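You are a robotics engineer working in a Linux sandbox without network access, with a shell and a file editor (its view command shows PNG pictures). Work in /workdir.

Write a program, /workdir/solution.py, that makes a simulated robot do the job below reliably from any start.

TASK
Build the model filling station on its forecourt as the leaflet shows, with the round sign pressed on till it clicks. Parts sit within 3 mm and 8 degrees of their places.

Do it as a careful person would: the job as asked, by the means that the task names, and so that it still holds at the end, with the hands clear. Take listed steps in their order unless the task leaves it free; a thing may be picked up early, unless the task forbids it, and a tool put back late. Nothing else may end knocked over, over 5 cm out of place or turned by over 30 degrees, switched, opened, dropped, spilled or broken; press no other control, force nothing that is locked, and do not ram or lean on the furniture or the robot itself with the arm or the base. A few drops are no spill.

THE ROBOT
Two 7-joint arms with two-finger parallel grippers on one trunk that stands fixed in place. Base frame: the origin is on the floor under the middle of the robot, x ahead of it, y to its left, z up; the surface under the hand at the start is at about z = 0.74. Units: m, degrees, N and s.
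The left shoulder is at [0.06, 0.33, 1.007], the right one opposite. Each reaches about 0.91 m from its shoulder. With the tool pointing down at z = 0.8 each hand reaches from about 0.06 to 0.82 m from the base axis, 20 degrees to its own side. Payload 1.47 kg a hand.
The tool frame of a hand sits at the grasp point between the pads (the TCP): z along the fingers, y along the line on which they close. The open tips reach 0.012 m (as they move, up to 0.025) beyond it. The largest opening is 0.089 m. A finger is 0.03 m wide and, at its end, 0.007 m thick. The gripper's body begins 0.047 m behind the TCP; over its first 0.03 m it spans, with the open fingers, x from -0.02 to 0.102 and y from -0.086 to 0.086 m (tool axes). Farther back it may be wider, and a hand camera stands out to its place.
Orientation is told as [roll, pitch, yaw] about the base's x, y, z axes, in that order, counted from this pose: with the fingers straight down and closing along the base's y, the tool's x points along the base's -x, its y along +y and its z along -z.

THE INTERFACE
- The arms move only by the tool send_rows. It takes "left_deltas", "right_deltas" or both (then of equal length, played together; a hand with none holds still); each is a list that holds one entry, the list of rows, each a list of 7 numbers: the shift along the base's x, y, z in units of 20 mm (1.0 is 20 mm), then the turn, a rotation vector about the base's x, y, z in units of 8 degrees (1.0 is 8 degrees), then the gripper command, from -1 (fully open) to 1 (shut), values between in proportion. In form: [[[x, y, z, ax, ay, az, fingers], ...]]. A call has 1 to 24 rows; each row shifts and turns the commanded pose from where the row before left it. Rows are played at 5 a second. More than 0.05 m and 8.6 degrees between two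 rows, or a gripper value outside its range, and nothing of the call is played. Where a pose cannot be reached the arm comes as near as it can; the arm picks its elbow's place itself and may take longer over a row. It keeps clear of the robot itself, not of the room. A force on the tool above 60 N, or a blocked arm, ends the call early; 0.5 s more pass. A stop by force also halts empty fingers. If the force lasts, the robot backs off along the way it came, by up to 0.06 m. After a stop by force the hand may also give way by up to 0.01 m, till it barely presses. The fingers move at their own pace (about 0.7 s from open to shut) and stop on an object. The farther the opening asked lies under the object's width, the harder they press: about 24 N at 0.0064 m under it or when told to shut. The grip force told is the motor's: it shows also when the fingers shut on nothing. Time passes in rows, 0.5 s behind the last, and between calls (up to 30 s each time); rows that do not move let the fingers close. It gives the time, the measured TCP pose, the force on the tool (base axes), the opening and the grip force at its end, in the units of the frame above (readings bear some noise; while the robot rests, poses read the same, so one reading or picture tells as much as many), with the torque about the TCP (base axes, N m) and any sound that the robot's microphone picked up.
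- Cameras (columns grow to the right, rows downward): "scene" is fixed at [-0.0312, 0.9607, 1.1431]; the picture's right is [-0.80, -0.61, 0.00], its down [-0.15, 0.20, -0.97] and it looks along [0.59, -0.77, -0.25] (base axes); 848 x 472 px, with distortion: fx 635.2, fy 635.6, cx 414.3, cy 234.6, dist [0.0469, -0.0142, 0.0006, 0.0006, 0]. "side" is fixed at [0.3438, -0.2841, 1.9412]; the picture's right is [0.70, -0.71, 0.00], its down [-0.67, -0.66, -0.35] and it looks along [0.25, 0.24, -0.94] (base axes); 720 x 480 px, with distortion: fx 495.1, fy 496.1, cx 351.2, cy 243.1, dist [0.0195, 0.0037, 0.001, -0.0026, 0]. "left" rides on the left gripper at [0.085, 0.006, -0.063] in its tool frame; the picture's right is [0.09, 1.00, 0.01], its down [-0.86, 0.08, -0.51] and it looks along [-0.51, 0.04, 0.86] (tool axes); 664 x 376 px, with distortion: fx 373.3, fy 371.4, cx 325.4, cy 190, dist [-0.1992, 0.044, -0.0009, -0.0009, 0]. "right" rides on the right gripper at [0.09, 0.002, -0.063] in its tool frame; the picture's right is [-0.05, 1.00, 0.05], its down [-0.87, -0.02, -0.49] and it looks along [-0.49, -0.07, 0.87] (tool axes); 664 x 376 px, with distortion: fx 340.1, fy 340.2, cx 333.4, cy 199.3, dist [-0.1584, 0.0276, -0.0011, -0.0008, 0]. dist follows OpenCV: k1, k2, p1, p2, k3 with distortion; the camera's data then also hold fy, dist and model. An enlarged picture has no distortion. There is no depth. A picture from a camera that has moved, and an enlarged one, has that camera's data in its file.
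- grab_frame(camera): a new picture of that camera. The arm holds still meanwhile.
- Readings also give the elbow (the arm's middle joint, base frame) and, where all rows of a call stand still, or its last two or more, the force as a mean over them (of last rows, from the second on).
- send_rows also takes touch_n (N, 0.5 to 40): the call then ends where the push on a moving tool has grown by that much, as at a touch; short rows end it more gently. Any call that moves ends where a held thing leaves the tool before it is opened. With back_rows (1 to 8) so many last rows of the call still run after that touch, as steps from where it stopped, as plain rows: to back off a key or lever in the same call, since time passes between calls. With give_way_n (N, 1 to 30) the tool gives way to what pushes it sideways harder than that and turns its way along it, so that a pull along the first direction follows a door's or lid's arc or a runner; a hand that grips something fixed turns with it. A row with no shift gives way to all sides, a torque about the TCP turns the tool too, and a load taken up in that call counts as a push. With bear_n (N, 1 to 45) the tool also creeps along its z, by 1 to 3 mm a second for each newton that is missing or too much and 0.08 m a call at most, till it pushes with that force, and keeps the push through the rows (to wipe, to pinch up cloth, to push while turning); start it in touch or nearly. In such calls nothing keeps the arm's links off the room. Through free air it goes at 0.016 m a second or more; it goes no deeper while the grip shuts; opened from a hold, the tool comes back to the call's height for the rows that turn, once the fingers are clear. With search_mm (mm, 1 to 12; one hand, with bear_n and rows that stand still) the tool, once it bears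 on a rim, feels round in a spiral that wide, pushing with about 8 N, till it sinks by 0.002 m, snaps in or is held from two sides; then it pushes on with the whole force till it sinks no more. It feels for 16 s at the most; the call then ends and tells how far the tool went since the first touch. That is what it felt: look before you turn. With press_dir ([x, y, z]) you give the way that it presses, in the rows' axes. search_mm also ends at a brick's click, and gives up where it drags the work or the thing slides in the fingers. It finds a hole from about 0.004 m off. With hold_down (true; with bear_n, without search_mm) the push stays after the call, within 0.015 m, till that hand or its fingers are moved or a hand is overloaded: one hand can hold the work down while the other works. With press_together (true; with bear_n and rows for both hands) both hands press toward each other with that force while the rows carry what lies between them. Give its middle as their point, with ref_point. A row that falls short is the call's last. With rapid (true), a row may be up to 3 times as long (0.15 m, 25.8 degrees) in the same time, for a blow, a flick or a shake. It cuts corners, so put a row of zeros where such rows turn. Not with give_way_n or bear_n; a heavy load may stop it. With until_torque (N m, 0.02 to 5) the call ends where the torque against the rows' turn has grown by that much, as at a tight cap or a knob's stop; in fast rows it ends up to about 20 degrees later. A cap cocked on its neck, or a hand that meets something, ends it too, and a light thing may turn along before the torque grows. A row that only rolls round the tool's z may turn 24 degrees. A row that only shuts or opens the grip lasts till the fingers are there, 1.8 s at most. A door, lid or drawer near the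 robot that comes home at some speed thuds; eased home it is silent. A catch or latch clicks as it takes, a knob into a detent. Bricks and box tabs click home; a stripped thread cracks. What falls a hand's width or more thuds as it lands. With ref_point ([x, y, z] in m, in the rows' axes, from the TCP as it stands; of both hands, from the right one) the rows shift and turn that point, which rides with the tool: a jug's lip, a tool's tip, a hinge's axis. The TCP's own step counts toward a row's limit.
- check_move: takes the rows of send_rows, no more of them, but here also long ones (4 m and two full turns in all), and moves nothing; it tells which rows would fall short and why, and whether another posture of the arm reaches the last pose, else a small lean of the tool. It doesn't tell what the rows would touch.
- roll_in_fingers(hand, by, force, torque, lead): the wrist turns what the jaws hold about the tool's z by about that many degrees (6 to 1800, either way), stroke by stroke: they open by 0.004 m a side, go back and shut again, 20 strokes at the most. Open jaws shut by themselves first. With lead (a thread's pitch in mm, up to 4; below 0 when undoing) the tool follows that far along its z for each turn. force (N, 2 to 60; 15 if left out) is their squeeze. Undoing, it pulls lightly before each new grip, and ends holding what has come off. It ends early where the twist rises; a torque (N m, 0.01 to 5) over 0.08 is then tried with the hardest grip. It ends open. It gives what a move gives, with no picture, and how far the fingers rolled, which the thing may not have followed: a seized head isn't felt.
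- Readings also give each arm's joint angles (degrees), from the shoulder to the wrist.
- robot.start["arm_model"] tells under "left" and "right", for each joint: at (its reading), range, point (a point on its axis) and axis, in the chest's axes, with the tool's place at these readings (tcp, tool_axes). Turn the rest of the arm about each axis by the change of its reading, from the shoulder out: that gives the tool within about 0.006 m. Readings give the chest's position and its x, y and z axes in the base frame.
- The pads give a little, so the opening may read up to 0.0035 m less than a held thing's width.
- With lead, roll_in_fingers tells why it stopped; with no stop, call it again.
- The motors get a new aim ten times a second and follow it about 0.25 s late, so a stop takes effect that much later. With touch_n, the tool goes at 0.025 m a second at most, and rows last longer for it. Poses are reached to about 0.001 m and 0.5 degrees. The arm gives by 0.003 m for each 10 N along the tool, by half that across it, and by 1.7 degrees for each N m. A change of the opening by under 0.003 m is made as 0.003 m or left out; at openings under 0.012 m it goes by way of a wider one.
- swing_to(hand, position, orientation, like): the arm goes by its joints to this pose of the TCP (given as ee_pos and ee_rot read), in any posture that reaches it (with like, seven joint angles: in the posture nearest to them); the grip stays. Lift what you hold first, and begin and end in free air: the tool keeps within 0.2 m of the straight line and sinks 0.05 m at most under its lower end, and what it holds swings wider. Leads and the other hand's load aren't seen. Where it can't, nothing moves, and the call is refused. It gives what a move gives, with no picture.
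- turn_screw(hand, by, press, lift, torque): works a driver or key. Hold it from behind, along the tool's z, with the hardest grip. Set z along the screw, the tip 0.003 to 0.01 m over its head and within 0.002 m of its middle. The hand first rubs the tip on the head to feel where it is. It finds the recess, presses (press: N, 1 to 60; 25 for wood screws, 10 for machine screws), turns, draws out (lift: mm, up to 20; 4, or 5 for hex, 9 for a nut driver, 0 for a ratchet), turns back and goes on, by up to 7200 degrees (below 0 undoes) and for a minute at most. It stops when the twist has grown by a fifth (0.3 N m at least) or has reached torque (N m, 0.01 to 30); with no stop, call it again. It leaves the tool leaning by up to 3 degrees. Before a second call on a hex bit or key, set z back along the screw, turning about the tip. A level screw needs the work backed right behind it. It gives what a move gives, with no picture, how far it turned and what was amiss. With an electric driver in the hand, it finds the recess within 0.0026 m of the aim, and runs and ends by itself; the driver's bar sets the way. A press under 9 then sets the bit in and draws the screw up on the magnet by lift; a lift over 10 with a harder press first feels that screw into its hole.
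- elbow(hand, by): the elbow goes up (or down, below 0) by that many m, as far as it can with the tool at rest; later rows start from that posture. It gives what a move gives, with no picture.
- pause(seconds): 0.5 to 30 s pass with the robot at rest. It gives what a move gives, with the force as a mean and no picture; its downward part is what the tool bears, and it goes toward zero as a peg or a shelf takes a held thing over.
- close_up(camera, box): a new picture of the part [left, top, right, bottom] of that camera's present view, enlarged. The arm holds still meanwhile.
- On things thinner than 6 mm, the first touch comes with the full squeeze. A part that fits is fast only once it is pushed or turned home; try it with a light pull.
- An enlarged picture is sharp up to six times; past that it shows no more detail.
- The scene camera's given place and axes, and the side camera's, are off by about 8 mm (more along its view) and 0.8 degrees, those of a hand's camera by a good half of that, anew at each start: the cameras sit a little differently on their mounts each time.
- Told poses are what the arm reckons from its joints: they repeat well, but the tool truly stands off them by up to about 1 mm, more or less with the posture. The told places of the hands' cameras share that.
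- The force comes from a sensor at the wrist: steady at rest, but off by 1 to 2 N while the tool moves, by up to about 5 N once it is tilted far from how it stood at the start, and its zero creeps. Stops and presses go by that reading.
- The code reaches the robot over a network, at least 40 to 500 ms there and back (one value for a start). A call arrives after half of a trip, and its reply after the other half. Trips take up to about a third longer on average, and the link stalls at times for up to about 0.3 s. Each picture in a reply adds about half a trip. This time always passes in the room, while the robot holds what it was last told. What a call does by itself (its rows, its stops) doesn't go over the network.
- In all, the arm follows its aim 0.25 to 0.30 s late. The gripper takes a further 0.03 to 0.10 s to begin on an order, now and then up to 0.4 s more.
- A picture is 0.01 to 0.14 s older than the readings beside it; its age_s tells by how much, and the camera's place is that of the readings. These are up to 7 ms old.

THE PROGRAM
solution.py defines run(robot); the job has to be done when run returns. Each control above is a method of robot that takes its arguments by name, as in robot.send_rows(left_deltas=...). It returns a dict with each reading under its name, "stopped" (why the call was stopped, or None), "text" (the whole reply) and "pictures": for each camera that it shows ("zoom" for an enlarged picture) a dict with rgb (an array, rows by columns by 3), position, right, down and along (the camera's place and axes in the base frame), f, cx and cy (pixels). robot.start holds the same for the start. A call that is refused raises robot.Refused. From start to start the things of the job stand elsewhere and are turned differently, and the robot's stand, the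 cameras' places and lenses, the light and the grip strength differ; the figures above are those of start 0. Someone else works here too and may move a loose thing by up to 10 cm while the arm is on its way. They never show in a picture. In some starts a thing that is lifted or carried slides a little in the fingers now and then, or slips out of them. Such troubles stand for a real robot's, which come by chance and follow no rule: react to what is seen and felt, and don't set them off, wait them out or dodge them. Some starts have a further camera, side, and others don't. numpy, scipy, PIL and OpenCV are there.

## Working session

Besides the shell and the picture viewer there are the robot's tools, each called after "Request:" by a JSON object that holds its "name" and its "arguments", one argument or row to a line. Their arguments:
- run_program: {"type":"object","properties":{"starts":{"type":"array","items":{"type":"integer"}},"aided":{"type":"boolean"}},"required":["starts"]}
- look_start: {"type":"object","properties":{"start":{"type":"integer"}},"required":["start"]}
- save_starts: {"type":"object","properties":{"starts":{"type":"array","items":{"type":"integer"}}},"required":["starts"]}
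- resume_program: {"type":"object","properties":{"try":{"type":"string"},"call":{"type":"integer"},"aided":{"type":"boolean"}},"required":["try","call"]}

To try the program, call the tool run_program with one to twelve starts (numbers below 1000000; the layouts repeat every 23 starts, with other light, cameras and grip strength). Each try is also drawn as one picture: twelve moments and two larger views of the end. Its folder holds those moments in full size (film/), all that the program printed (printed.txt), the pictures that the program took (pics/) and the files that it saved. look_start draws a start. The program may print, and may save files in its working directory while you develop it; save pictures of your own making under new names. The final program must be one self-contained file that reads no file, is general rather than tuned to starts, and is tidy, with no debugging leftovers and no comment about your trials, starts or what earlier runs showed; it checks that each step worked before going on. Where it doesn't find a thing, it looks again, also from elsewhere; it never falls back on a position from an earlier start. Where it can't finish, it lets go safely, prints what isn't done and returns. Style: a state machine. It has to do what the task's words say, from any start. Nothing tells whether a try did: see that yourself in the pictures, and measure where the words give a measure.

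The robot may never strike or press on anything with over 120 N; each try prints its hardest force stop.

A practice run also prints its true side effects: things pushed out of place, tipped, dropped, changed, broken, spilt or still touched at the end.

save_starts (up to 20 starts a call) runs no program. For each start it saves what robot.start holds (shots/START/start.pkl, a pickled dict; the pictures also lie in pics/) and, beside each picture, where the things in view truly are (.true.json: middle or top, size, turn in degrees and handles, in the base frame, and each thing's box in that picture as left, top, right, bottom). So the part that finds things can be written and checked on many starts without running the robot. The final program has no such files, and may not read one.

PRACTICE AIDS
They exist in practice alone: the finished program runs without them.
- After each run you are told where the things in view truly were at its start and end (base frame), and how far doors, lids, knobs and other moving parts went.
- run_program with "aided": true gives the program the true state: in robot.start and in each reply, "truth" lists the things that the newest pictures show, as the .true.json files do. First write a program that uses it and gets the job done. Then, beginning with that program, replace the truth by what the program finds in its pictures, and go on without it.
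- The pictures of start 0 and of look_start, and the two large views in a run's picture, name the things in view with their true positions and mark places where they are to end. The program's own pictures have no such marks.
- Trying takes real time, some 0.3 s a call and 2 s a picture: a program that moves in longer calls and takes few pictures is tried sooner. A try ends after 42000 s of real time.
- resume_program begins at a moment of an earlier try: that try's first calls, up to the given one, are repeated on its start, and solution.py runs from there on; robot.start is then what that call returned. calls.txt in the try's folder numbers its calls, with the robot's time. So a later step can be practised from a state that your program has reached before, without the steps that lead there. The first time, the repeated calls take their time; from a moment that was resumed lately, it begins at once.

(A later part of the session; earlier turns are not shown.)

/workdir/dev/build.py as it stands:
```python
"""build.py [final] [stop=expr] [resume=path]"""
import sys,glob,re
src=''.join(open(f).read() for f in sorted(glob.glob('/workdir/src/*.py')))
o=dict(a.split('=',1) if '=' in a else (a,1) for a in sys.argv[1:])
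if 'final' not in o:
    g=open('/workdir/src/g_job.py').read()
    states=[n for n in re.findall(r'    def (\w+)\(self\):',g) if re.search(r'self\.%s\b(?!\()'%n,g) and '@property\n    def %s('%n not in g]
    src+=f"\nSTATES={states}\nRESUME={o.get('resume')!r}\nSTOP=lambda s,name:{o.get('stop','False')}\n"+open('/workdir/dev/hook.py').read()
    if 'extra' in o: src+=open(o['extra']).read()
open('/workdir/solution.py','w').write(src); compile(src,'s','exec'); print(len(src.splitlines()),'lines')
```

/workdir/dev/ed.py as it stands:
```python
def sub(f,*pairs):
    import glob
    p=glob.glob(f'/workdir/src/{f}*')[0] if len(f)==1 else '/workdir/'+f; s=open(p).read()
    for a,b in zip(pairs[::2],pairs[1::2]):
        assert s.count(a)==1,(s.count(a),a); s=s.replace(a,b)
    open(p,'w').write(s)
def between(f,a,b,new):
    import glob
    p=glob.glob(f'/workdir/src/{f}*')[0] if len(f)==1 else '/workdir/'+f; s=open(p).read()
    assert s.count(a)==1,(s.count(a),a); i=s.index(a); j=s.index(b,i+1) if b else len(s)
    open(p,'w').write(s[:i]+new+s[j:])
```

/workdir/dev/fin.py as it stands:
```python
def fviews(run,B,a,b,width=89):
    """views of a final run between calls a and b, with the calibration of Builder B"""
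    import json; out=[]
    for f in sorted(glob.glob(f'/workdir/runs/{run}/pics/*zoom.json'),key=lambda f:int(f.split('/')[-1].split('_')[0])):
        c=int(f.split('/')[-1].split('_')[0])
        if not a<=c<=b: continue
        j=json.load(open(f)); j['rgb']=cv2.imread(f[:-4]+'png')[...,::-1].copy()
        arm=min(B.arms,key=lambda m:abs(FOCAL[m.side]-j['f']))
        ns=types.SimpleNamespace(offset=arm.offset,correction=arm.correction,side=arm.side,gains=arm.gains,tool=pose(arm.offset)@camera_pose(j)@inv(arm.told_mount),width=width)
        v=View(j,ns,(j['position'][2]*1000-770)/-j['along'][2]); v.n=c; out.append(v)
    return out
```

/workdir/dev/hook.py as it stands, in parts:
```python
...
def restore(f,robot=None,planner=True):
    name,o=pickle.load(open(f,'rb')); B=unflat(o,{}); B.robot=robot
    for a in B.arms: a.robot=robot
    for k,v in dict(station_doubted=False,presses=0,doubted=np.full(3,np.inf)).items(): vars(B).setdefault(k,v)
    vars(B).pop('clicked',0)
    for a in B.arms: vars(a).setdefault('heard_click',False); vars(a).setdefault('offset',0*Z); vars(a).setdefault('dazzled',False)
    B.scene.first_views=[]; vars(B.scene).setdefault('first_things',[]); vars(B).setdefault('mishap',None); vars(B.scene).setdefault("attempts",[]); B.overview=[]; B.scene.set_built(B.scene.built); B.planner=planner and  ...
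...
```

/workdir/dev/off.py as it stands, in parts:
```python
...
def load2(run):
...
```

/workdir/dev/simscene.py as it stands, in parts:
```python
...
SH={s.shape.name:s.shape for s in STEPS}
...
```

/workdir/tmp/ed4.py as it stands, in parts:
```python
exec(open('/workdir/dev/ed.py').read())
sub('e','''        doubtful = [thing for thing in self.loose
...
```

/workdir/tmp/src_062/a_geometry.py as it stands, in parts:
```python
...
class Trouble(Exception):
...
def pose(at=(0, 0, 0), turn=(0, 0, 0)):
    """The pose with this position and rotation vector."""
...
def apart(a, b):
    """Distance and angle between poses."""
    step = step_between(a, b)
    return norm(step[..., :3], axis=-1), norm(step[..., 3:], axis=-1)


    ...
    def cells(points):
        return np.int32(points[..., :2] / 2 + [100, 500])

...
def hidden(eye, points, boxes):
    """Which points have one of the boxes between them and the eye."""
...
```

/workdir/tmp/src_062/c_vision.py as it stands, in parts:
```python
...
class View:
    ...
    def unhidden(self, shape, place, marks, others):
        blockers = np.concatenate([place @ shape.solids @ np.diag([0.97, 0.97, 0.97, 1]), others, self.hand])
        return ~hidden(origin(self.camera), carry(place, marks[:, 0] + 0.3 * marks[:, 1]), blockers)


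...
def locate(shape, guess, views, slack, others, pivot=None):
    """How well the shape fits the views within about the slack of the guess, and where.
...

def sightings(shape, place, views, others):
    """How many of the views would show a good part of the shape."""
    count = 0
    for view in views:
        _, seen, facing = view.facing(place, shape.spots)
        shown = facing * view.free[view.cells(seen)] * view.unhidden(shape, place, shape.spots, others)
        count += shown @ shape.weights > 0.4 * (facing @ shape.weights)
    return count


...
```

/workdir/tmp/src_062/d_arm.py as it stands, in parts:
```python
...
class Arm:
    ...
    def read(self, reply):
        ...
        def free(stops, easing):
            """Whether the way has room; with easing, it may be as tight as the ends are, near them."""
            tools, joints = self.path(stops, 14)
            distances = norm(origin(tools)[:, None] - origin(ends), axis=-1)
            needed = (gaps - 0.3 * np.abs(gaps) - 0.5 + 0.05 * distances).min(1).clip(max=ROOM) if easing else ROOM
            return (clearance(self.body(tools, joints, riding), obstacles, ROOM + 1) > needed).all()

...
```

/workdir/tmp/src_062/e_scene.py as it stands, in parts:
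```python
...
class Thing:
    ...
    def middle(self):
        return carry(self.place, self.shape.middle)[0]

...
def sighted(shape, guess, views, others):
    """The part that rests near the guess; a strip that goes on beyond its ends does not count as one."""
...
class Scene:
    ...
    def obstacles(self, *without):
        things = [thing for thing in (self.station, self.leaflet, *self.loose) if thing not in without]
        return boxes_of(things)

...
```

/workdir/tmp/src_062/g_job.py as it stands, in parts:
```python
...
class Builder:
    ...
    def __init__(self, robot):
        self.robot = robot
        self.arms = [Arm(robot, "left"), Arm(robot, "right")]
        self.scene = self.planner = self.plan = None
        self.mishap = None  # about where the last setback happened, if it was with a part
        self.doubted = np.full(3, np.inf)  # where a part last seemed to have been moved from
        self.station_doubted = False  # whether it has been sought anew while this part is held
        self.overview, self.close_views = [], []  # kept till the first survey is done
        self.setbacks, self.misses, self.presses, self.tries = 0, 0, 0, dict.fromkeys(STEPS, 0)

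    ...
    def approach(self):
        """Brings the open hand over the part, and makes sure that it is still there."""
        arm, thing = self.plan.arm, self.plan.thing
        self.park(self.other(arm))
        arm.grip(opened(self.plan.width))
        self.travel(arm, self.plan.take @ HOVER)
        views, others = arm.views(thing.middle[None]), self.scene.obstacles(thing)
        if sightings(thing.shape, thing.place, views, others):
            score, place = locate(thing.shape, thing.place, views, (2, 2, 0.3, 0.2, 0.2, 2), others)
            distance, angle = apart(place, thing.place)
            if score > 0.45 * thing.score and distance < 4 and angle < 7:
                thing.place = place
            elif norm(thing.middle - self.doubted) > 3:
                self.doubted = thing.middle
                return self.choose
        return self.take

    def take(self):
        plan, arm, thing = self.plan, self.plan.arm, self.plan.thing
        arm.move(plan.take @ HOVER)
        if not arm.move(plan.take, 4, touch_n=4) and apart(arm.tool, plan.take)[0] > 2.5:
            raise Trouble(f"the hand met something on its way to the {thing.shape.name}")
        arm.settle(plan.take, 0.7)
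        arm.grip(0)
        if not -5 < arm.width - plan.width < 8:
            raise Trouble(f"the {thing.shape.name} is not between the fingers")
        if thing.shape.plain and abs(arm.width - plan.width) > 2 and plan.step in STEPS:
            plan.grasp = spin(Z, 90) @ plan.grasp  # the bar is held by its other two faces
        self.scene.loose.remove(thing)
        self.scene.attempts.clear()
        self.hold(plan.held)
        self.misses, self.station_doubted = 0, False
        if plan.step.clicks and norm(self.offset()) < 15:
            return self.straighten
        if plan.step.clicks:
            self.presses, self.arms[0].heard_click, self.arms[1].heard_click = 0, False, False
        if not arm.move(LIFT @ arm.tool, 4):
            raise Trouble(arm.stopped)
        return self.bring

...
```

View /workdir/tmp/m.png

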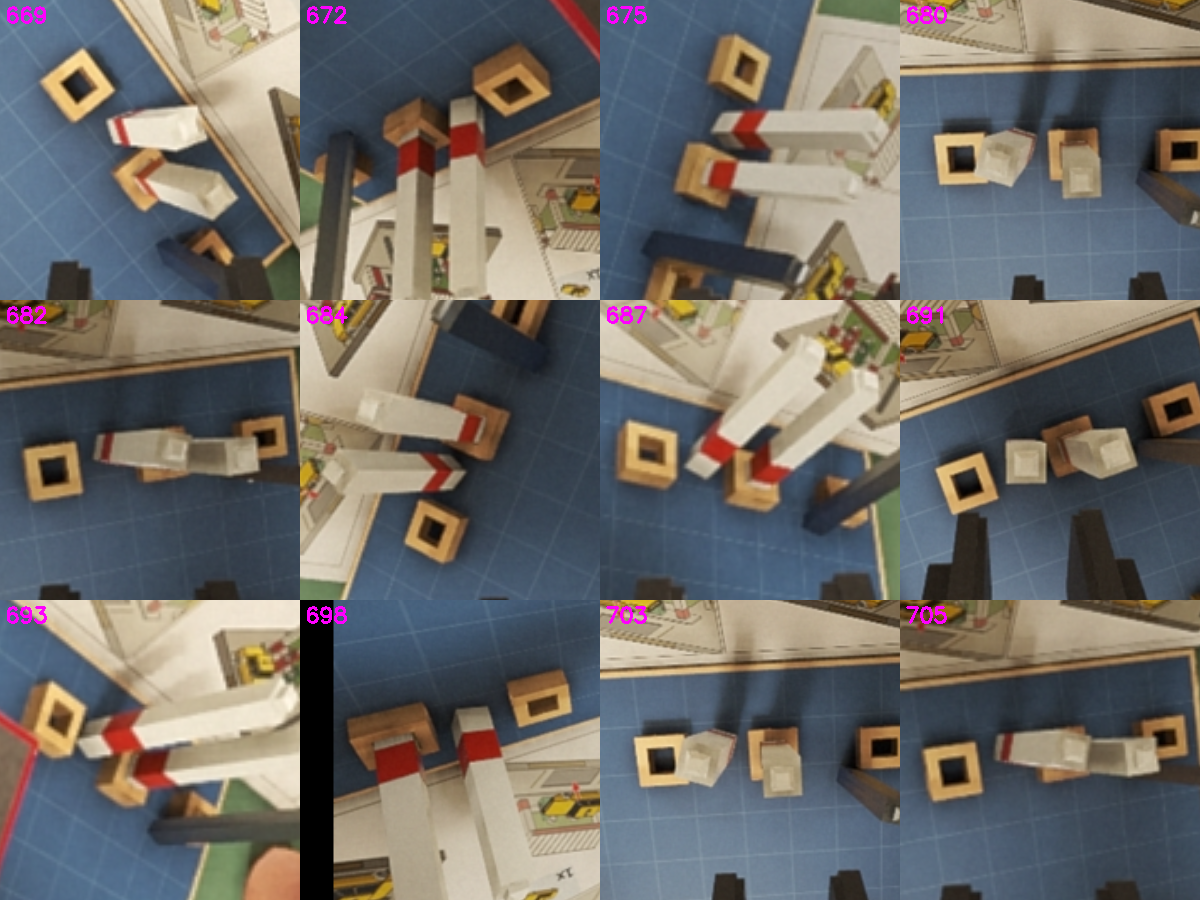

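```bash
cd /workdir && export OMP_NUM_THREADS=1; cat > tmp/t3.py <<'E'
exec(open('/workdir/dev/st.py').read()); exec(open('/workdir/dev/tr.py').read()); exec(open('/workdir/dev/fin.py').read())
V,S,tr,calls,start=load2('063_start1059'); _,B=restore('/workdir/runs/063_start1059/st/85.pkl',planner=False); sc=B.scene
FOCAL={x['side']:x['f'] for x in S}; print(FOCAL,[a.gains for a in B.arms])
sh=SH['column']; TT=[t for t in sc.loose if t.shape is sh]
for a,b in ((669,675),(682,687),(693,698),(705,709),(717,722)):
    vs=fviews('062_start1059',B,a,b)
    print([v.n for v in vs],[(round(float(sighted(sh,T.place,vs,sc.obstacles(T)).score),2),sightings(sh,T.place,vs,sc.obstacles(T))) for T in TT])
for n in (680,691,703,715):
    vs=fviews('062_start1059',B,n,n,30)
    for T in TT:
        o=sc.obstacles(T)
        s,p=locate(sh,T.place,vs,(2,2,.3,.2,.2,2),o)
        _,seen,facing=vs[0].facing(T.place,sh.spots)
        print(n,T.middle.round(),round(float(T.score),2),'sight',sightings(sh,T.place,vs,o),'score',round(float(s),3),np.round(apart(p,T.place),1),'facing',round(float(facing@sh.weights/sh.weights.sum()),2),sh.sample)
E
python3 tmp/t3.py; sed -n 330,539p src/g_job.py
```

```text
{'left': 265.1, 'right': 270.7} [array([0.91289782, 0.96631206, 1.14978903]), array([0.92255892, 0.97163121, 1.12757202])]
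[669, 672, 675] [(0.5, np.int64(3)), (0.43, np.int64(3))]
[682, 684, 687] [(0.54, np.int64(3)), (0.45, np.int64(2))]
[693, 695, 698] [(0.53, np.int64(2)), (0.42, np.int64(2))]
[705, 707, 709] [(0.54, np.int64(3)), (0.47, np.int64(2))]
[717, 719, 722] [(0.38, np.int64(1)), (0.4, np.int64(1))]
680 [ 844. -186.  808.] 0.54 sight 1 score 0.075 [0.3 0.4] facing 0.01 0.04
680 [ 841. -212.  808.] 0.42 sight 1 score 0.089 [0.2 0.7] facing 0.01 0.04
691 [ 844. -186.  808.] 0.54 sight 1 score 0.115 [0.4 0.6] facing 0.01 0.04
691 [ 841. -212.  808.] 0.42 sight 1 score 0.185 [0.2 0.8] facing 0.05 0.04
703 [ 844. -186.  808.] 0.54 sight 1 score 0.083 [0.3 0.5] facing 0.01 0.04
703 [ 841. -212.  808.] 0.42 sight 1 score 0.091 [0.1 1.1] facing 0.01 0.04
715 [ 844. -186.  808.] 0.54 sight 0 score 0.0 [0. 0.] facing 0.22 0.04
715 [ 841. -212.  808.] 0.42 sight 0 score 0.0 [0. 0.] facing 0.43 0.04

        def fit(slide, turn, guess=self.carried):
            slack = (slide, across, slide, play, 1.5 * slide, play)
            score, place = locate(shape, varied(guess, np.r_[0, 0, 0, turn * Y], pads), views, slack, others, pads)
            turned = step_between(guess, place)[3:] @ pads[:3, 1]
            return score * (1 - 0.02 * slide) * max(1 - (turned / 13) ** 2, 0.65), place

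        found = [fit(1.5, 0), fit(7, 0)]
        if len(shape.twins) == 1:
            found.append(fit(7, 0, self.carried @ spin(Z, 180)))
        if max(score for score, _ in found) < SURE:
            found += [fit(7, turn) for turn in range(-75, 76, 15)]
        score, place = max(found, key=lambda pair: pair[0])
        if score < GLIMPSED:
            raise Trouble(f"the {shape.name} is not to be seen in the hand")
        return shape, place, (1, 0.6 * across, 1, play, 1, play), others, pads

    def aim(self):
        """Measures how the part sits in the fingers and where its seat is."""
        plan, arm, scene = self.plan, self.plan.arm, self.scene
        self.hold(plan.grasp)
        seat = origin(scene.goal(plan.step))
        views = self.look_at_load(seat)
        if plan.step not in STEPS:
            place, = reconcile([self.find_in_hand(views)], views)
        elif self.register(views) or self.station_doubted:
            below = scene.station.shape, scene.station.place, DRIFTS[0], self.foreground, pose(seat)
            station, place = reconcile([below, self.find_in_hand(views)], views)
            scene.station.place = levelled(station)
        else:
            return self.find_station
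        self.hold(inv(place) @ arm.tool)
        distance, angle = apart(place, self.tool_at(10, plan.step.depth + WAITING) @ inv(plan.grasp))
        if distance < 7 and angle < 4:
            return self.lean_in if any(plan.step.lead) else self.lower
        if not self.planner.puts(plan, arm.tool):
            self.plan = self.planner.aside(plan)
        return self.bring

    def find_station(self):
        """Has the free hand look whether the station has been moved."""
        self.station_doubted = True
        self.look_over_station(self.other(self.plan.arm))
        return self.bring

    def steer(self, outward, height, **options):
        """Brings the held part to this point of its way in, as exactly as the joints allow."""
        arm, tool = self.plan.arm, self.tool_at(outward, height)
        if arm.move(tool, 1.5, 1.5, **options):
            arm.settle(tool, 0.45, carry(inv(self.plan.grasp), self.plan.step.corner))

    def sink(self, height, force, stride=1.0):
        """Lowers the held part to this height over its place, or till it bears with this force."""
        arm = self.plan.arm
        if self.offset()[2] > height:
            arm.move(pose((height - self.offset()[2]) * Z) @ arm.tool, stride, touch_n=force)
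        self.hold(self.plan.grasp)

    def lean_in(self):
        """Dips one corner into the socket, slides it home and stands the part up."""
        arm, step = self.plan.arm, self.plan.step
        arm.move(self.tool_at(6, step.depth + 2.5), 4, 2)
        self.steer(-1.4 - 0.5 * self.misses, step.depth + 2.5, touch_n=2.5)
        self.sink(step.depth - 3, 2, 0.7)
        for beyond, sunk in ((0.8, 4.5), (1.6, 3.5), (2.4, 3)):
            slide = rotate(self.scene.goal(step), (beyond * step.side - self.offset()) * [1, 1, 0])
            arm.follow(pose(np.outer(np.minimum(np.arange(1, 14) / 10, 1), slide)) @ arm.tool,
                       bear_n=3, give_way_n=2, press_dir=DOWNWARD)
            if self.offset()[2] < step.depth - sunk:
                across = rotate(self.scene.goal(step), self.offset().clip(-1, 1) * np.abs(step.side))
                arm.move(pose(across) @ self.tool_at(0, self.offset()[2] + 0.5, lean=0), swing=1.5)
                return self.seat
        return self.missed

    def lower(self):
        self.steer(0, self.plan.step.depth + 3, touch_n=4)
        return self.seat

    def seat(self):
        """Presses the part down, giving way to the sides, till it is at the bottom of its seat."""
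        arm, step = self.plan.arm, self.plan.step
        self.sink(-3 if step.depth else -12, 3.5)
        if self.offset()[2] > 1.3 and step.depth:
            arm.follow(np.tile(arm.tool, (8, 1, 1)), bear_n=7, give_way_n=1.5, press_dir=DOWNWARD)
        if self.offset()[2] > step.proud and step.depth:
            return self.missed
        return self.let_go

    def missed(self):
        """Draws the part out again."""
        arm, step = self.plan.arm, self.plan.step
        arm.move(pose(Z * (step.depth + WAITING - self.offset()[2])) @ arm.tool, 3)
        arm.move(self.tool_at(10, step.depth + WAITING), 4, 2)
        return self.retry

    def retry(self):
        """Aims anew, or sets the held part aside to take it with another grasp."""
        self.misses += 1
        if self.misses >= 6:
            return self.set_down
        if self.misses >= 3:
            self.plan = self.planner.aside(self.plan)
        return self.aim if norm(self.offset()) < 100 else self.bring

    def set_down(self):
        """Lowers the held part by feel and leaves it there."""
        arm = self.plan.arm
        arm.move(pose(-300 * Z) @ arm.tool, 3, touch_n=3.5)
        arm.grip(opened(arm.width))
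        arm.load = NO_BOXES
        return self.recover

    def let_go(self):
        arm, thing = self.plan.arm, self.plan.thing
        arm.grip(opened(self.plan.width))
        arm.load = NO_BOXES
        arm.move(arm.tool @ HOVER, 5)
        if self.plan.step in STEPS:
            return self.check
        thing.place = self.scene.goal(self.plan.step)
        self.scene.loose.insert(0, thing)
        return self.choose

    def check(self):
        """Makes sure that the part stands in its place."""
        arm, step, scene, helper = self.plan.arm, self.plan.step, self.scene, self.other(self.plan.arm)
        views = arm.views(origin(scene.goal(step))[None])
        if max(apart(helper.tool, helper.home)) > 10:
            views += helper.views(corners(grown(scene.goal(step) @ step.shape.solids, 45)), enlarged=bool(views))
        placed = views and self.register(views) and scene.examine(step, views, arm.boxes)[0]
        scene.set_built(scene.built + [step])
        return self.choose if placed else self.inspect

    def press(self):
        """Presses on the top of the sign with shut fingers, ever harder, till it clicks."""
        step = next(step for step in STEPS if step.clicks)
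        top = carry(self.scene.goal(step), step.shape.corners[:, 2].max() * Z)[0]
        arm, tool = self.planner.pressing(top)
        self.park(self.other(arm))
        arm.grip(0)
        self.travel(arm, tool)
        arm.settle(tool, 0.6)
        arm.move(pose(-18 * Z) @ arm.tool, 1.5, touch_n=3)
        if origin(tool)[2] - origin(arm.tool)[2] > 16:
            raise Trouble("the sign is not on its pole")

        def bear(force):
            back = (origin(tool) - origin(arm.tool)) * [1, 1, 0]  # the arm bends aside under the load
            arm.follow(pose(np.linspace(0, back, 9)[1:]) @ arm.tool, bear_n=force, press_dir=DOWNWARD)

        self.presses += 1
        for force in (6, 10, 14, 18, 23, 28, 34, 40, 45):
            bear(force)
            if self.clicked:
                break
        for force in np.linspace(force, 1, force // 8 + 2)[1:]:
            bear(float(force))
        arm.move(pose(25 * Z) @ arm.tool, 4)
        if not self.clicked:
            raise Trouble("the sign does not click")
        return self.choose

    def inspect(self):
        """Looks whether the parts that were built in are still in their places."""
        self.look_over_station()
        return self.finish if len(self.scene.built) == len(STEPS) else self.choose

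    def finish(self):
        for arm in self.arms:
            self.withdraw(arm)

    # ---- when something goes wrong

    def withdraw(self, arm):
        """Opens the fingers and goes home, backing out first if the hand is hemmed in."""
        if arm.command == 1:
            arm.grip(opened(arm.width))
        for back in (arm.tool @ HOVER, pose(60 * Z) @ arm.tool @ HOVER):
            if not arm.route(arm.home, arm.riding, self.surroundings(arm)):
                arm.move(back, 5, touch_n=8)
        self.park(arm)

    def recover(self):
        """Gets the hands clear and looks at everything anew; a part that is still held is measured again."""
        if self.planner is None:
            self.scene = None
            return self.orient
        if self.plan and len(self.plan.arm.load):
            self.plan.arm.grip(0)
            if self.plan.arm.width > 3.5:
                return self.retry
            self.plan.arm.load = NO_BOXES
        self.mishap = self.plan and (self.plan.thing.middle + origin(self.plan.arm.tool)) / 2
        self.plan = None
        for arm in sorted(self.arms, key=lambda arm: -origin(arm.tool)[2]):
            self.withdraw(arm)
        return self.survey

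    def give_up(self):
        """Sets down what is still held."""
        if self.plan and len(self.plan.arm.load):
            with contextlib.suppress(Trouble, self.robot.Refused):
                self.plan = self.planner.aside(self.plan)
                self.bring()
            self.set_down()
        return self.finish


def run(robot):
    Builder(robot).run()
```

```bash
cd /workdir && cat src/b_shapes.py
```

```text
# ---------------------------------------------------------------------------- the kit

# Hue, hue spread, range of saturation, range of brightness.
COLOURS = {
    "white": (0, 999, (-1, 0.26), (0.30, 2)),
    "bright": (0, 999, (-1, 0.26), (0.56, 2)),
    "grey": (0, 999, (-1, 0.36), (0.10, 0.68)),
    "steel": (0, 999, (-1, 0.58), (0.08, 0.62)),
    "dark": (0, 999, (-1, 2), (-1, 0.40)),
    "opening": (210, 30, (0.2, 2), (-1, 0.7)),  # or anything dark, or a dim spot on a brighter face
    "blank": (0, 999, (-1, 0.26), (0.30, 2)),  # and no such spot
    "red": (2, 24, (0.32, 2), (0.12, 2)),
    "yellow": (51, 18, (0.26, 2), (0.22, 2)),
    "green": (138, 36, (0.32, 2), (0.08, 2)),
    "grass": (82, 24, (0.33, 2), (0.20, 2)),
    "board": (214, 24, (0.22, 2), (0.48, 2)),
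    "table": (135, 55, (0.07, 0.55), (0.10, 2)),
}
CHANNEL = {name: index for index, name in enumerate(COLOURS)}
SPOKES = rotate(spin(Y, np.arange(0, 360, 22.5)), X)


class Shape:
    """What a thing looks like, what room it takes and where it can be held.

    Its origin is the middle of its foot, with z up as it stands in the finished model.
    """

    def __init__(self, name, period=180, ups=(Z,), usual=1, play=0.5):
        self.name = name
        self.ups, self.usual = ups, usual  # the sides that can be uppermost at rest; the first so many often are
        self.play = play  # how far askew it can sit between the pads
        self.sample = 0.04  # the share of its marks that a view must show to count half
        self.twins = spin(Z, np.arange(0, 360, period))  # turns that leave it looking the same
        self.solids = NO_BOXES
        self.edges = np.zeros((0, 4, 3))  # point, normal of one face, of the other, direction
        self.spots = np.zeros((0, 2, 3))  # point, normal
        self.channels = np.zeros(0, int)
        self.weights = np.zeros(0)
        self.holds = []  # (pose with y along the line of closing, width)

    def solid(self, piece):
        self.solids = np.concatenate([self.solids, piece[None]])

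    def edge(self, a, b, normal, other_normal):
        count = int(np.clip(norm(b - a) / 2.5, 3, 20))
        rest = np.broadcast_to([normal, other_normal, unit(b - a)], (count, 3, 3))
        points = np.linspace(a, b, count + 2)[1:-1, None]
        self.edges = np.concatenate([self.edges, np.concatenate([points, rest], axis=1)])

    def outline(self, points, normal, closed=True):
        points, normal = np.array(points, float), unit(np.array(normal, float))
        for a, b in list(zip(points, np.roll(points, -1, axis=0)))[:None if closed else -1]:
            self.edge(a, b, normal, normal)

    def circle(self, centre, radius, side, rim=True):
        """Outlines a disc that faces this side, or a ring drawn on one."""
        ring = [centre + radius * SPOKES, side + 0 * SPOKES, SPOKES if rim else side + 0 * SPOKES, np.cross(SPOKES, Y)]
        self.edges = np.concatenate([self.edges] + int(1 + radius / 15) * [np.stack(ring, axis=1)])

    def dots(self, points, normals, colour, weight=1.0):
        spots = np.stack(np.broadcast_arrays(points, unit(np.array(normals, float))), axis=1)
        self.spots = np.concatenate([self.spots, spots])
        self.channels = np.r_[self.channels, [CHANNEL[colour]] * len(spots)]
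        self.weights = np.r_[self.weights, [weight / len(spots)] * len(spots)]

    def patch(self, piece, faces, colour, weight=1.0, outlined=True):
        """Colours these faces of a box, over whatever colour was there."""
        covered = np.abs(carry(inv(piece), self.spots[:, 0])).max(1, initial=0) < 1.01
        covered &= (self.spots[:, 1] @ np.transpose(faces)).max(1, initial=0) > 0.9
        self.spots, self.channels, self.weights = (
            table[~covered] for table in (self.spots, self.channels, self.weights))
        for normal in faces:
            u, v = np.roll(normal, 1), np.roll(normal, 2)
            counts = [int(np.clip(norm(rotate(piece, side)) / 3, 1, 5)) for side in (u, v)]
            grid = [normal + a * u + b * v
                    for a, b in itertools.product(*[np.linspace(-1, 1, 2 * n + 1)[1::2] for n in counts])]
            self.dots(carry(piece, np.array(grid)), normal, colour, weight)
            if outlined:
                self.outline(carry(piece, normal + np.array([u + v, u - v, -u - v, v - u])), normal)

    def block(self, piece, colour, weight=1.0):
        self.solid(piece)
        self.patch(piece, [X, -X, Y, -Y, Z, -Z], colour, weight, outlined=False)
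        for along, a, b in itertools.product((X, Y, Z), (-1, 1), (-1, 1)):
            u, v = a * np.roll(along, 1), b * np.roll(along, 2)
            self.edge(*carry(piece, np.array([u + v - along, u + v + along])), u, v)

    def hold(self, axis, width, *points):
        closing = pose(turn=unit(np.cross(Y, axis)) * np.degrees(np.arccos(axis[1])))
        self.holds += [(pose(point) @ closing, width) for point in points]

    def join(self, other, place, marked=True):
        """Takes in another shape that stands at this place, with or without its marks."""
        def moved(marks):
            return rotate(place, marks) + np.outer(np.arange(marks.shape[1]) == 0, origin(place))

        self.solids = np.concatenate([self.solids, place @ other.solids])
        if marked:
            self.edges = np.concatenate([self.edges, moved(other.edges)])
            self.spots = np.concatenate([self.spots, moved(other.spots)])
            self.channels = np.r_[self.channels, other.channels]
            self.weights = np.r_[self.weights, 0.1 * other.weights]

    def finished(self):
        """Shuffles the marks, so that the first few of them stand for all."""
        order = np.random.default_rng(0).permutation
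        self.edges = self.edges[order(len(self.edges))]
        mixed = order(len(self.spots))
        self.spots, self.channels, self.weights = self.spots[mixed], self.channels[mixed], self.weights[mixed]
        self.corners = corners(self.solids)
        self.middle = (self.corners.min(0) + self.corners.max(0)) / 2
        self.radius = norm(self.corners - self.middle, axis=1).max()
        self.plain = len(set(self.channels)) == 1
        return self

    def core(self, rest):
        """A copy whose first marks, of each colour in turn, are those that a turn about the upright moves least."""
        def order(marks, colours):
            downward = rotate(rest, marks[:, 1:3])[..., 2].max(1) < -0.5
            near = np.argsort(norm(carry(rest, marks[:, 0])[:, :2], axis=1).clip(14) + 999 * downward, kind="stable")
            return near[np.argsort(occurrences(colours[near]) + 999 * downward[near], kind="stable")]

        core, first = copy.copy(self), order(self.spots, self.channels)
        core.spots, core.channels, core.weights = self.spots[first], self.channels[first], self.weights[first]
        core.edges = self.edges[order(self.edges, np.zeros(len(self.edges)))]
        return core

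    @property
    def slants(self):
        """Directions of it that may be upward while it stands on an edge and leans on something."""
        ups = np.concatenate([rotate(spin(axis, [angle for angle in range(0, 360, 15) if angle % 90]), np.roll(axis, 1))
                              for axis in (X, Y, Z)])
        return ups[np.degrees(np.arctan2(ups[:, 1], ups[:, 0])).round() % 360 < 360 / len(self.twins)]

    def resting(self, up):
        """Its pose on a level surface through the origin, with this direction of it upward."""
        axis = unit(np.cross(up, Z)) if abs(up[2]) < 1 else X
        turned = spin(axis, np.degrees(np.arccos(up[2]))) @ pose(-self.middle)
        return pose(-Z * carry(turned, self.corners)[:, 2].min()) @ turned


def wall(name, half, period=180):
    shape = Shape(name, period, ups=(Z, Y, X, -Z) + (-Y, -X) * (period == 360))
    shape.block(box(half, 4, (0, 76)), "white")
    shape.patch(box(half, 4, (62, 67)), [Y, -Y], "red", 1.5)
    shape.patch(box(half, 4, (62, 67)), [X, -X], "red", 0.3, outlined=False)
    shape.hold(Y, 8, (0, 0, 70))
    if half < 40:
        shape.hold(X, 2 * half, (0, 0, 68), (0, 0, 40))
    else:
        shape.hold(Y, 8, (-28, 0, 70), (28, 0, 70), (-49, 0, 50), (49, 0, 50))
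        shape.hold(Z, 76, (-30, 0, 38), (0, 0, 38), (30, 0, 38))
    return shape


def short_wall():
    return wall("short wall", 17.6).finished()


def back_wall():
    shape = wall("long wall", 55)
    shape.patch(box(9.5, 4, (43, 55)), [Y, -Y], "opening", 0.7)
    return shape.finished()


def shop_front():
    shape = wall("shop front", 55, period=360)
    for piece, colour in ((box((-46, 6.5), 4, (24.5, 55.3)), "opening"), (box((20, 42.5), 4, (11.3, 55.3)), "red")):
        shape.patch(piece, [-Y], colour, 0.7)
        shape.patch(pose(-2 * origin(piece) * X) @ piece, [Y], "white", 0.7, outlined=False)
    shape.patch(box(9.5, 4, (43, 55)), [Y], "blank", 1.0, outlined=False)
    return shape.finished()


def roof():
    shape = Shape("roof", ups=(Z, -Z, Y, X))
    shape.block(box(58.6, 28.1, (4.2, 11.3)), "red", 0.5)
    shape.patch(box(55.05, 24.75, (4.2, 12.3)), [Z], "grey")
    shape.dots([(x, y, 12) for x in (-50, -25, 0, 25, 50) for y in (-26.5, 26.5)]
               + [(x, y, 12) for x in (-57, 57) for y in (-15, 0, 15)], Z, "red")
    shape.block(box(8.7, 6.6, (12.3, 18.3)), "white", 0.1)
    shape.solid(box(46.5, 17.3, (0, 4.2)))
    shape.patch(box(46.5, 17.3, (4, 11)), [-Z], "white")
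    shape.hold(Y, 57, (0, 0, 8.5), (-28, 0, 8.5), (28, 0, 8.5))
    shape.hold(Z, 12.3, *lattice([-28, 28], [-10, 10], [6.15]))
    return shape.finished()


def pump(colour):
    shape = Shape(colour + " pump", ups=(Z, Y, X))
    shape.block(box(10, 7, (0, 46)), colour)
    shape.patch(box(7.1, 7, (29.3, 42)), [Y, -Y], "white", 0.3)
    shape.solid(box(6.5, 4.5, (46, 59)))
    shape.patch(box(5, 4, (49, 58.5)), [Y, -Y, Z], "white", 0.5, outlined=False)
    for side in (Y, -Y):
        shape.circle(52.3 * Z + 4 * side, 6.2, side)
    shape.hold(Y, 14, (0, 0, 40), (0, 0, 8))
    shape.hold(X, 20, (0, 0, 40), (0, 0, 8))
    return shape.finished()


def column():
    shape = Shape("column", period=90, ups=(Z, Y))
    shape.block(box(6, 6, (0, 96)), "white")
    shape.patch(box(6, 6, (15, 33)), [X, -X, Y, -Y], "red", 0.7)
    shape.block(box(3.5, 3.5, (96, 100.5)), "white", 0.1)
    for axis in (X, Y):
        shape.hold(axis, 12, (0, 0, 90), (0, 0, 74), (0, 0, 56))
    return shape.finished()


def canopy():
    shape = Shape("canopy", ups=(Z, -Z, Y, X))
    shape.block(box(78, 27, (0, 12)), "white")
    shape.patch(box(76, 27, (2, 10)), [Y, -Y], "red", 0.4, outlined=False)
    shape.dots(lattice(np.linspace(-70, 70, 7), [-25.3, 25.3], [12]), Z, "white")
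    for x in (-60, 60):
        socket = box((x - 3.8, x + 3.8), 3.8, (0, 12))
        shape.patch(socket, [-Z], "opening", 0.3)
        shape.patch(socket, [Z], "blank", 0.3, outlined=False)
    shape.hold(Y, 54, (0, 0, 8.5), (-30, 0, 8.5), (30, 0, 8.5))
    shape.hold(Z, 12, (0, -20, 6), (0, 20, 6))
    return shape.finished()


def pole():
    shape = Shape("pole", ups=(Z, Y, X))
    shape.block(box(6, 4, (0, 94)), "steel")
    shape.block(box(4, 2.3, (94, 99.5)), "steel", 0.1)
    for axis, width in ((X, 12), (Y, 8)):
        shape.hold(axis, width, (0, 0, 88), (0, 0, 72), (0, 0, 54))
    return shape.finished()


def sign():
    shape = Shape("sign", ups=(Y, Z), usual=2, play=4)
    shape.block(box(10, 7, (0, 11)), "yellow", 0.5)
    centre = 31 * Z
    for angle in (0, 45, 90, 135):
        shape.solid(pose(centre, angle * Y) @ box(21, 5.15, 8.7))
    shape.dots(centre + 22 * SPOKES, SPOKES, "yellow")
    for side in (Y, -Y):
        face = centre + 5.15 * side
        shape.dots(face + 18.5 * SPOKES, side, "red")
        shape.dots(face + 14.5 * SPOKES[np.abs(SPOKES[:, 2]) > 0.6], side, "white", 0.5)
        shape.circle(face, 22, side)
        shape.circle(face, 17, side, rim=False)
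    shape.hold(Y, 10.3, (0, 0, 36))
    for spoke in SPOKES[[0, 1, 2, -1, -2]]:
        shape.hold(spoke, 44, centre)
    return shape.finished()


def taxi():
    shape = Shape("taxi", period=360, ups=(Z, Y, -Y), play=2)
    for piece in (box(58, 18.5, (5, 16.5)), box(47, 20.3, (5, 20)), box(41, 20.8, (0, 15)),
                  box((-30, 16), 16.8, (20, 25.5)), box((-26, 11), 15.5, (25.5, 32)), box((-10, -4), 7, (32, 35.7))):
        shape.solid(piece)
    for x, z in (((-52, -36), 20.5), ((-24, -13), 32), ((-1, 9), 32), ((23, 36), 21), ((38, 53), 19.5)):
        shape.patch(box(x, 14, (z - 1, z)), [Z], "yellow", 0.3, outlined=False)
    shape.patch(box((-10.2, -4.1), 7, (34.7, 35.7)), [Z], "white", 0.3)
    shape.patch(box(20, 20.8, (7, 16)), [Y, -Y], "yellow", 0.7, outlined=False)
    for side in (1, -1):
        flank = np.array([1, side, 1])
        shape.outline(flank * [(56.8, 0, 16.9), (56.8, 17.4, 16), (47.3, 19.5, 18.8), (33, 19.8, 19.6), (-34, 19.8, 19.9),
                               (-46.7, 19.6, 19.5), (-56.8, 17.5, 17.9), (-56.8, 0, 18.9)], Z, closed=False)
        for foot, head, pillar in ((-32.1, -23, -3.6), (20.2, 9.6, -1.5)):
            shape.outline(flank * [(foot, 18.1, 20.3), (pillar, 18, 20.1), (pillar, 15.4, 31), (head, 15.5, 31.3)],
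                          flank * [0, 1, 0.2])
        shape.dots(flank * [(x, 16.8, 25.5) for x in (-23, -15, -8, 3, 10)], flank * [0, 1, 0.2], "dark", 0.5)
        arch = np.array([(-9.6, 20, 4.6), (-6, 20.5, 14.8), (0, 21, 17.9), (6, 20.5, 14.8), (9.6, 20, 4.6)])
        shape.outline(flank * np.concatenate([arch - 34 * X, arch + 34 * X]), side * Y, closed=False)
        for head, foot in ((10.7, 20.1), (-26, -33.1)):
            normal = (np.sign(head), 0, 0.8)
            shape.outline(flank * [(head, 0, 31.6), (head, 14, 30.8), (foot, 16.6, 21.2), (foot, 0, 21.3)], normal, False)
            shape.dots(flank * [((head + foot) / 2, y, 26.3) for y in (3, 9)], normal, "dark", 0.2)
        shape.dots(flank * [(57.1, 4, 13.5)], X, "dark", 0.1)
        shape.dots(flank * [(-57.3, 12, 15)], -X, "red", 0.1)
    shape.hold(Y, 42.2, *[(x, 0, 14) for x in (-40, -20, 0, 20, 40)])
    return shape.finished()


def forecourt():
    def level(x, y, half_x, half_y, z):
        return box((x - half_x, x + half_x), (y - half_y, y + half_y), (z - 1, z))

    shape = Shape("forecourt", period=360)
    shape.block(box(150, 95, (-16, 0)), "white", 0.05)
    shape.patch(box(150, 95, (-1, 0)), [Z], "white", outlined=False)
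    shape.patch(level(-68, 57, 75, 31, 0.4), [Z], "grass")
    shape.patch(level(-40, -66, 43.5, 22.7, 0), [Z], "grey", 0.2)
    shape.solid(level(-40, -12, 78, 14, 4) @ np.diag([1, 1, 7, 1]) @ pose(-0.86 * Z))
    for rim in ((82, 58, 55.3, 26.3, 0), (82, 58, 46.7, 17.7, 0), (118, -62, 6.3, 4.3, 0),
                (-100, -12, 6.3, 6.3, 4), (20, -12, 6.3, 6.3, 4),
                (-60, -12, 10.3, 7.3, 4), (-20, -12, 10.3, 7.3, 4), (-100, -66, 1.1, 23, 0), (20, -66, 1.1, 23, 0)):
        shape.outline(carry(level(*rim), np.array([Z + X + Y, Z + X - Y, Z - X - Y, Z - X + Y])), Z)
    return shape.finished()


def holders():
    """The wooden holders that are part of the project board, in the frame of the table under its middle."""
    sockets = [(210, 115, 12.5, 12.5, 10), (265, 115, 12.5, 12.5, 10), (320, 115, 12.5, 10.5, 10)]
    slots = [(-262, 125, 61.5, 10.5, 6), (-262, 20, 61.5, 10.5, 6), (-302, 72, 24, 10.5, 6), (-222, 72, 24, 10.5, 6)]
    return np.array([pose((x, y, 8)) @ box(half_x, half_y, (0, height)) for x, y, half_x, half_y, height in sockets + slots])


def leaflet():
    shape, sheet = Shape("leaflet", period=360), Shape("sheet")
    sheet.dots(lattice(np.arange(-200, 201, 25), [0], np.arange(10, 300, 25)), -Y, "bright", 10)
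    sheet.outline([(-210, 0, 300), (-210, 0, 150), (-210, 0, 70), (-210, 0, 0),
                   (210, 0, 0), (210, 0, 70), (210, 0, 150), (210, 0, 300)], -Y, closed=False)
    sheet.solid(box(214, (0, 12), (0, 304)))
    shape.join(sheet, spin(X, -27))
    shape.solid(box(214, (65, 195), (0, 110)))
    return shape.finished()


@dataclass(eq=False)
class Step:
    """A step of the leaflet: the part, its pose on the forecourt, and how it goes in."""
    shape: Shape
    goal: np.ndarray
    depth: float  # of its seat
    lead: tuple = (0, 0)  # the corner of its foot that is leaned into a tight socket first
    proud: float = 2.2  # how far over its place it may come to rest and still be let go
    clicks: bool = False

    @property
    def side(self):
        return np.array([*self.lead, 0.0])

    @property
    def corner(self):
        return self.side * np.diag(self.shape.solids[0])[:3]

    def entering(self, outward, height, lean=1.0):
        """Its pose over the goal, leaned toward the leading corner and shifted that way."""
        tilt = lean * self.side * np.minimum(4, np.degrees(1 / np.diag(self.shape.solids[0])[:3]))
        return pose(self.corner + outward * self.side + height * Z, np.cross(Z, tilt)) @ pose(-self.corner)


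SHORT_WALL, COLUMN = short_wall(), column()
STEPS = [
    Step(SHORT_WALL, pose((31, 58, -10), 90 * Z), 10, (0, 1)),
    Step(SHORT_WALL, pose((133, 58, -10), 90 * Z), 10, (0, -1)),
    Step(back_wall(), pose((82, 80, -10)), 10, (1, 1)),
    Step(shop_front(), pose((82, 36, -10)), 10, (1, -1)),
    Step(roof(), pose((82, 58, 62)), 4),
    Step(pump("red"), pose((-60, -12, -4)), 8, (-1, -1)),
    Step(pump("green"), pose((-20, -12, -4)), 8, (1, -1)),
    Step(COLUMN, pose((-100, -12, -10)), 14, (-1, -1)),
    Step(COLUMN, pose((20, -12, -10)), 14, (1, -1)),
    Step(canopy(), pose((-40, -12, 86)), 5),
    Step(pole(), pose((118, -62, -12)), 12, (1, -1)),
    Step(sign(), pose((118, -62, 82)), 6, proud=4, clicks=True),
    Step(taxi(), pose((-40, -66, -2)), 2, proud=4),
]
```

```bash
cd /workdir && export OMP_NUM_THREADS=1; cat > tmp/e.py <<'E'
exec(open('/workdir/dev/ed.py').read())
sub('c','''def sightings(shape, place, views, others):
    """How many of the views would show a good part of the shape."""
    count = 0
    for view in views:
        _, seen, facing = view.facing(place, shape.spots)
        shown = facing * view.free[view.cells(seen)] * view.unhidden(shape, place, shape.spots, others)
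        count += shown @ shape.weights > 0.4 * (facing @ shape.weights)
    return count
''','''def share_shown(shape, place, view, others):
    """The share of the shape's marks that the view would show; none if most of what faces it is hidden."""
    _, seen, facing = view.facing(place, shape.spots)
    shown = (facing * view.free[view.cells(seen)] * view.unhidden(shape, place, shape.spots, others)) @ shape.weights
    return shown / shape.weights.sum() if shown > 0.4 * (facing @ shape.weights) else 0


def sightings(shape, place, views, others):
    """How many of the views would show a good part of the shape."""
    return sum(share_shown(shape, place, view, others) > 0 for view in views)
''')
sub('g','''        self.doubted = np.full(3, np.inf)  # where a part last seemed to have been moved from
''','''        self.doubted = []  # the points that parts seemed to have been moved from, since the last one was taken
''','''        if sightings(thing.shape, thing.place, views, others):
            score, place = locate(thing.shape, thing.place, views, (2, 2, 0.3, 0.2, 0.2, 2), others)
            distance, angle = apart(place, thing.place)
            if score > 0.45 * thing.score and distance < 4 and angle < 7:
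                thing.place = place
            elif norm(thing.middle - self.doubted) > 3:
                self.doubted = thing.middle
                return self.choose
''','''        shown = sum(share_shown(thing.shape, thing.place, view, others) for view in views)
        if shown:
            score, place = locate(thing.shape, thing.place, views, (2, 2, 0.3, 0.2, 0.2, 2), others)
            distance, angle = apart(place, thing.place)
            if score > min(0.45, 4 * shown) * thing.score and distance < 4 and angle < 7:
                thing.place = place
            elif all(norm(thing.middle - point) > 3 for point in self.doubted):
                self.doubted.append(thing.middle)
                return self.choose
''','''        self.misses, self.station_doubted = 0, False
''','''        self.misses, self.doubted, self.station_doubted = 0, [], False
''')
E
python3 tmp/e.py; python3 dev/build.py final; cat runs/062_start1059/calls.txt | awk '{print $1,$2,$3,$4}' | sed -n 105,330p | tr '\n' ';' | cut -c1-200; head -c 1500 runs/062_start1059/calls.txt; grep -n doubted dev/*.py
```

```text
2329 lines
105 239.7 s swing_to;106 242.1 s send_rows;107 242.4 s close_up;108 244.7 s swing_to;109 247.1 s swing_to;110 247.4 s close_up;111 249.8 s send_rows;112 251.7 s send_rows;113 252.8 s send_rows;114 253
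1 1.4 s send_rows
2 2.9 s send_rows
3 5.1 s swing_to
4 7.4 s swing_to
5 9.2 s swing_to
6 10.9 s swing_to
7 12.7 s swing_to
8 15.2 s swing_to
9 17.6 s swing_to
10 18.0 s close_up
11 20.2 s swing_to
12 22.0 s swing_to
13 22.3 s close_up
14 24.3 s swing_to
15 26.1 s swing_to
16 28.6 s swing_to
17 30.9 s swing_to
18 31.2 s close_up
19 33.4 s swing_to
20 35.2 s swing_to
21 35.5 s close_up
22 41.6 s swing_to
23 41.9 s close_up
24 45.8 s swing_to
25 46.2 s close_up
26 48.4 s swing_to
27 50.3 s swing_to
28 52.3 s swing_to
29 52.6 s close_up
30 55.1 s swing_to
31 57.0 s swing_to
32 59.0 s swing_to
33 63.2 s send_rows
34 63.5 s close_up
35 65.7 s swing_to
36 67.4 s swing_to
37 69.8 s send_rows
38 70.1 s close_up
39 73.0 s swing_to
40 74.8 s swing_to
41 76.8 s swing_to
42 79.2 s swing_to
43 79.5 s close_up
44 83.1 s swing_to
45 85.5 s swing_to
46 85.8 s close_up
47 88.0 s swing_to
48 89.7 s swing_to
49 94.5 s send_rows
50 94.8 s close_up
51 97.8 s swing_to
52 100.0 s swing_to
53 108.3 s send_rows
54 108.5 s close_up
55 112.0 s swing_to
56 112.3 s close_up
57 122.7 s swing_to
58 123.1 s close_up
59 125.9 s swing_to
60 126.3 s close_up
61 129.1 s swing_to
62 131.4 s swing_to
63 131.8 s close_up
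64 134.1 s swing_to
65 134.4 s close_up
66 136.8 s swing_to
67 137.0 s close_up
68 139.3 s swing_to
69 141.0 s swing_to
70 141.3 s close_up
71 143.8 s swing_to
72 145.9 s swing_to
73 148.7 s swing_to
74 151.2 s swing_to
75 151.5 s close_up
76 154.6 s swing_to
77 155.0 s close_up
78 158.6 s swing_todev/hook.py:105:    for k,v in dict(station_doubted=False,presses=0,doubted=np.full(3,np.inf)).items(): vars(B).setdefault(k,v)
```

```bash
cd /workdir && export OMP_NUM_THREADS=1; sed -i 's/doubted=np.full(3,np.inf)).items(): vars(B).setdefault(k,v)/doubted=[]).items(): vars(B).setdefault(k,v)\n    if not isinstance(B.doubted,list): B.doubted=[]/' dev/hook.py; sed -n 100,108p dev/hook.py; for d in runs/06[02]_*; do echo $d $(tail -1 $d/calls.txt); done; cat >> tmp/t3.py <<'E'
for n in (680,691,703):
    vs=fviews('062_start1059',B,n,n,30)
    for T in TT:
        o=sc.obstacles(T)
        for d in ((0,0,0),(3,0,0),(6,0,0),(-10,0,0),(-25,0,0),(0,25,0),(30,0,0)):
            g=pose(d)@T.place
            sh_=share_shown(sh,g,vs[0],o); s,p=locate(sh,g,vs,(2,2,.3,.2,.2,2),o)
            print(n,d,round(float(sh_),3),round(float(s),3),round(min(.45,4*sh_)*T.score,3),np.round(apart(p,g),1),np.round(apart(p,T.place),1))
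E
python3 tmp/t3.py | tail -42
```

```text
        c=globals()[o['@']]; r=memo[id(o)]=c.__new__(c); r.__dict__.update({k:unflat(v,memo) for k,v in o.items() if k!='@'}); return r
    return o
def restore(f,robot=None,planner=True):
    name,o=pickle.load(open(f,'rb')); B=unflat(o,{}); B.robot=robot
    for a in B.arms: a.robot=robot
    for k,v in dict(station_doubted=False,presses=0,doubted=[]).items(): vars(B).setdefault(k,v)
    if not isinstance(B.doubted,list): B.doubted=[]
    vars(B).pop('clicked',0)
    for a in B.arms: vars(a).setdefault('heard_click',False); vars(a).setdefault('offset',0*Z); vars(a).setdefault('dazzled',False)
runs/060_start1053 654 1256.5 s swing_to
runs/060_start1054 707 1259.0 s swing_to
runs/060_start1055 677 1200.1 s swing_to
runs/060_start1056 626 1192.0 s swing_to
runs/060_start1057 704 1202.6 s swing_to
runs/062_start1058 814 1464.0 s swing_to
runs/062_start1059 967 2287.2 s swing_to
runs/062_start1060 735 1360.1 s swing_to
runs/062_start1061 614 1083.3 s swing_to
runs/062_start1062 668 1205.6 s swing_to
680 (0, 0, 0) 0.013 0.075 0.028 [0.3 0.5] [0.3 0.5]
680 (3, 0, 0) 0.013 0.075 0.028 [3.3 0.4] [0.3 0.4]
680 (6, 0, 0) 0.013 0.074 0.028 [6.2 0.4] [0.2 0.4]
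680 (-10, 0, 0) 0.053 0.022 0.114 [1.  0.5] [9.6 0.5]
680 (-25, 0, 0) 0.224 0.016 0.243 [8.2 0.2] [21.4  0.2]
680 (0, 25, 0) 0.197 0.05 0.243 [7.1 1.1] [18.   1.1]
680 (30, 0, 0) 0.013 0.045 0.028 [7.1 0.3] [36.6  0.3]
680 (0, 0, 0) 0.013 0.09 0.022 [0.2 0.7] [0.2 0.7]
680 (3, 0, 0) 0.013 0.09 0.022 [2.8 0.7] [0.2 0.7]
680 (6, 0, 0) 0.013 0.089 0.022 [5.7 0.7] [0.3 0.7]
680 (-10, 0, 0) 0.053 0.065 0.089 [2.2 0.3] [12.2  0.3]
680 (-25, 0, 0) 0.224 0.005 0.191 [4.9 1.6] [20.8  1.6]
680 (0, 25, 0) 0.013 0.057 0.022 [2.3 1.4] [25.9  1.4]
680 (30, 0, 0) 0.013 0.0 0.022 [2.2 0.2] [31.8  0.2]
691 (0, 0, 0) 0.013 0.115 0.028 [0.4 0.6] [0.4 0.6]
691 (3, 0, 0) 0.013 0.115 0.028 [3.2 0.5] [0.4 0.5]
691 (6, 0, 0) 0.013 0.117 0.028 [6.1 0.4] [0.3 0.4]
691 (-10, 0, 0) 0.013 0.115 0.028 [9.6 0.7] [0.5 0.7]
691 (-25, 0, 0) 0.079 0.0 0.171 [0.8 1.3] [24.3  1.3]
691 (0, 25, 0) 0.013 0.01 0.028 [1.4 1.1] [25.9  1.1]
691 (30, 0, 0) 0.013 0.045 0.028 [5.6 0.8] [35.5  0.8]
691 (0, 0, 0) 0.053 0.185 0.089 [0.2 0.8] [0.2 0.8]
691 (3, 0, 0) 0.053 0.184 0.089 [2.7 0.8] [0.3 0.8]
691 (6, 0, 0) 0.053 0.184 0.089 [5.7 0.9] [0.3 0.9]
691 (-10, 0, 0) 0.039 0.001 0.067 [0.6 0.5] [9.6 0.5]
691 (-25, 0, 0) 0.211 0.0 0.191 [5.1 0.6] [29.9  0.6]
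691 (0, 25, 0) 0.013 0.076 0.022 [2.9 1.6] [26.6  1.6]
691 (30, 0, 0) 0.079 0.0 0.134 [3.2 0.2] [28.1  0.2]
703 (0, 0, 0) 0.013 0.083 0.028 [0.3 0.5] [0.3 0.5]
703 (3, 0, 0) 0.013 0.083 0.028 [3.2 0.5] [0.2 0.5]
703 (6, 0, 0) 0.013 0.083 0.028 [6.2 0.5] [0.2 0.5]
703 (-10, 0, 0) 0.053 0.087 0.114 [3.1 2. ] [12.3  2. ]
703 (-25, 0, 0) 0.224 0.023 0.243 [8.2 0.9] [21.6  0.9]
703 (0, 25, 0) 0.224 0.077 0.243 [6.  1.5] [19.1  1.5]
703 (30, 0, 0) 0.013 0.04 0.028 [6.6 0.1] [36.2  0.1]
703 (0, 0, 0) 0.013 0.091 0.022 [0.1 1. ] [0.1 1. ]
703 (3, 0, 0) 0.013 0.091 0.022 [2.8 1.1] [0.2 1.1]
703 (6, 0, 0) 0.013 0.091 0.022 [5.8 1. ] [0.2 1. ]
703 (-10, 0, 0) 0.053 0.035 0.089 [2.3 1.5] [12.2  1.5]
703 (-25, 0, 0) 0.224 0.008 0.191 [6.2 1.2] [19.3  1.2]
703 (0, 25, 0) 0.013 0.063 0.022 [2.3 1.6] [25.9  1.6]
703 (30, 0, 0) 0.013 -0.002 0.022 [2.6 0.3] [32.4  0.3]
```

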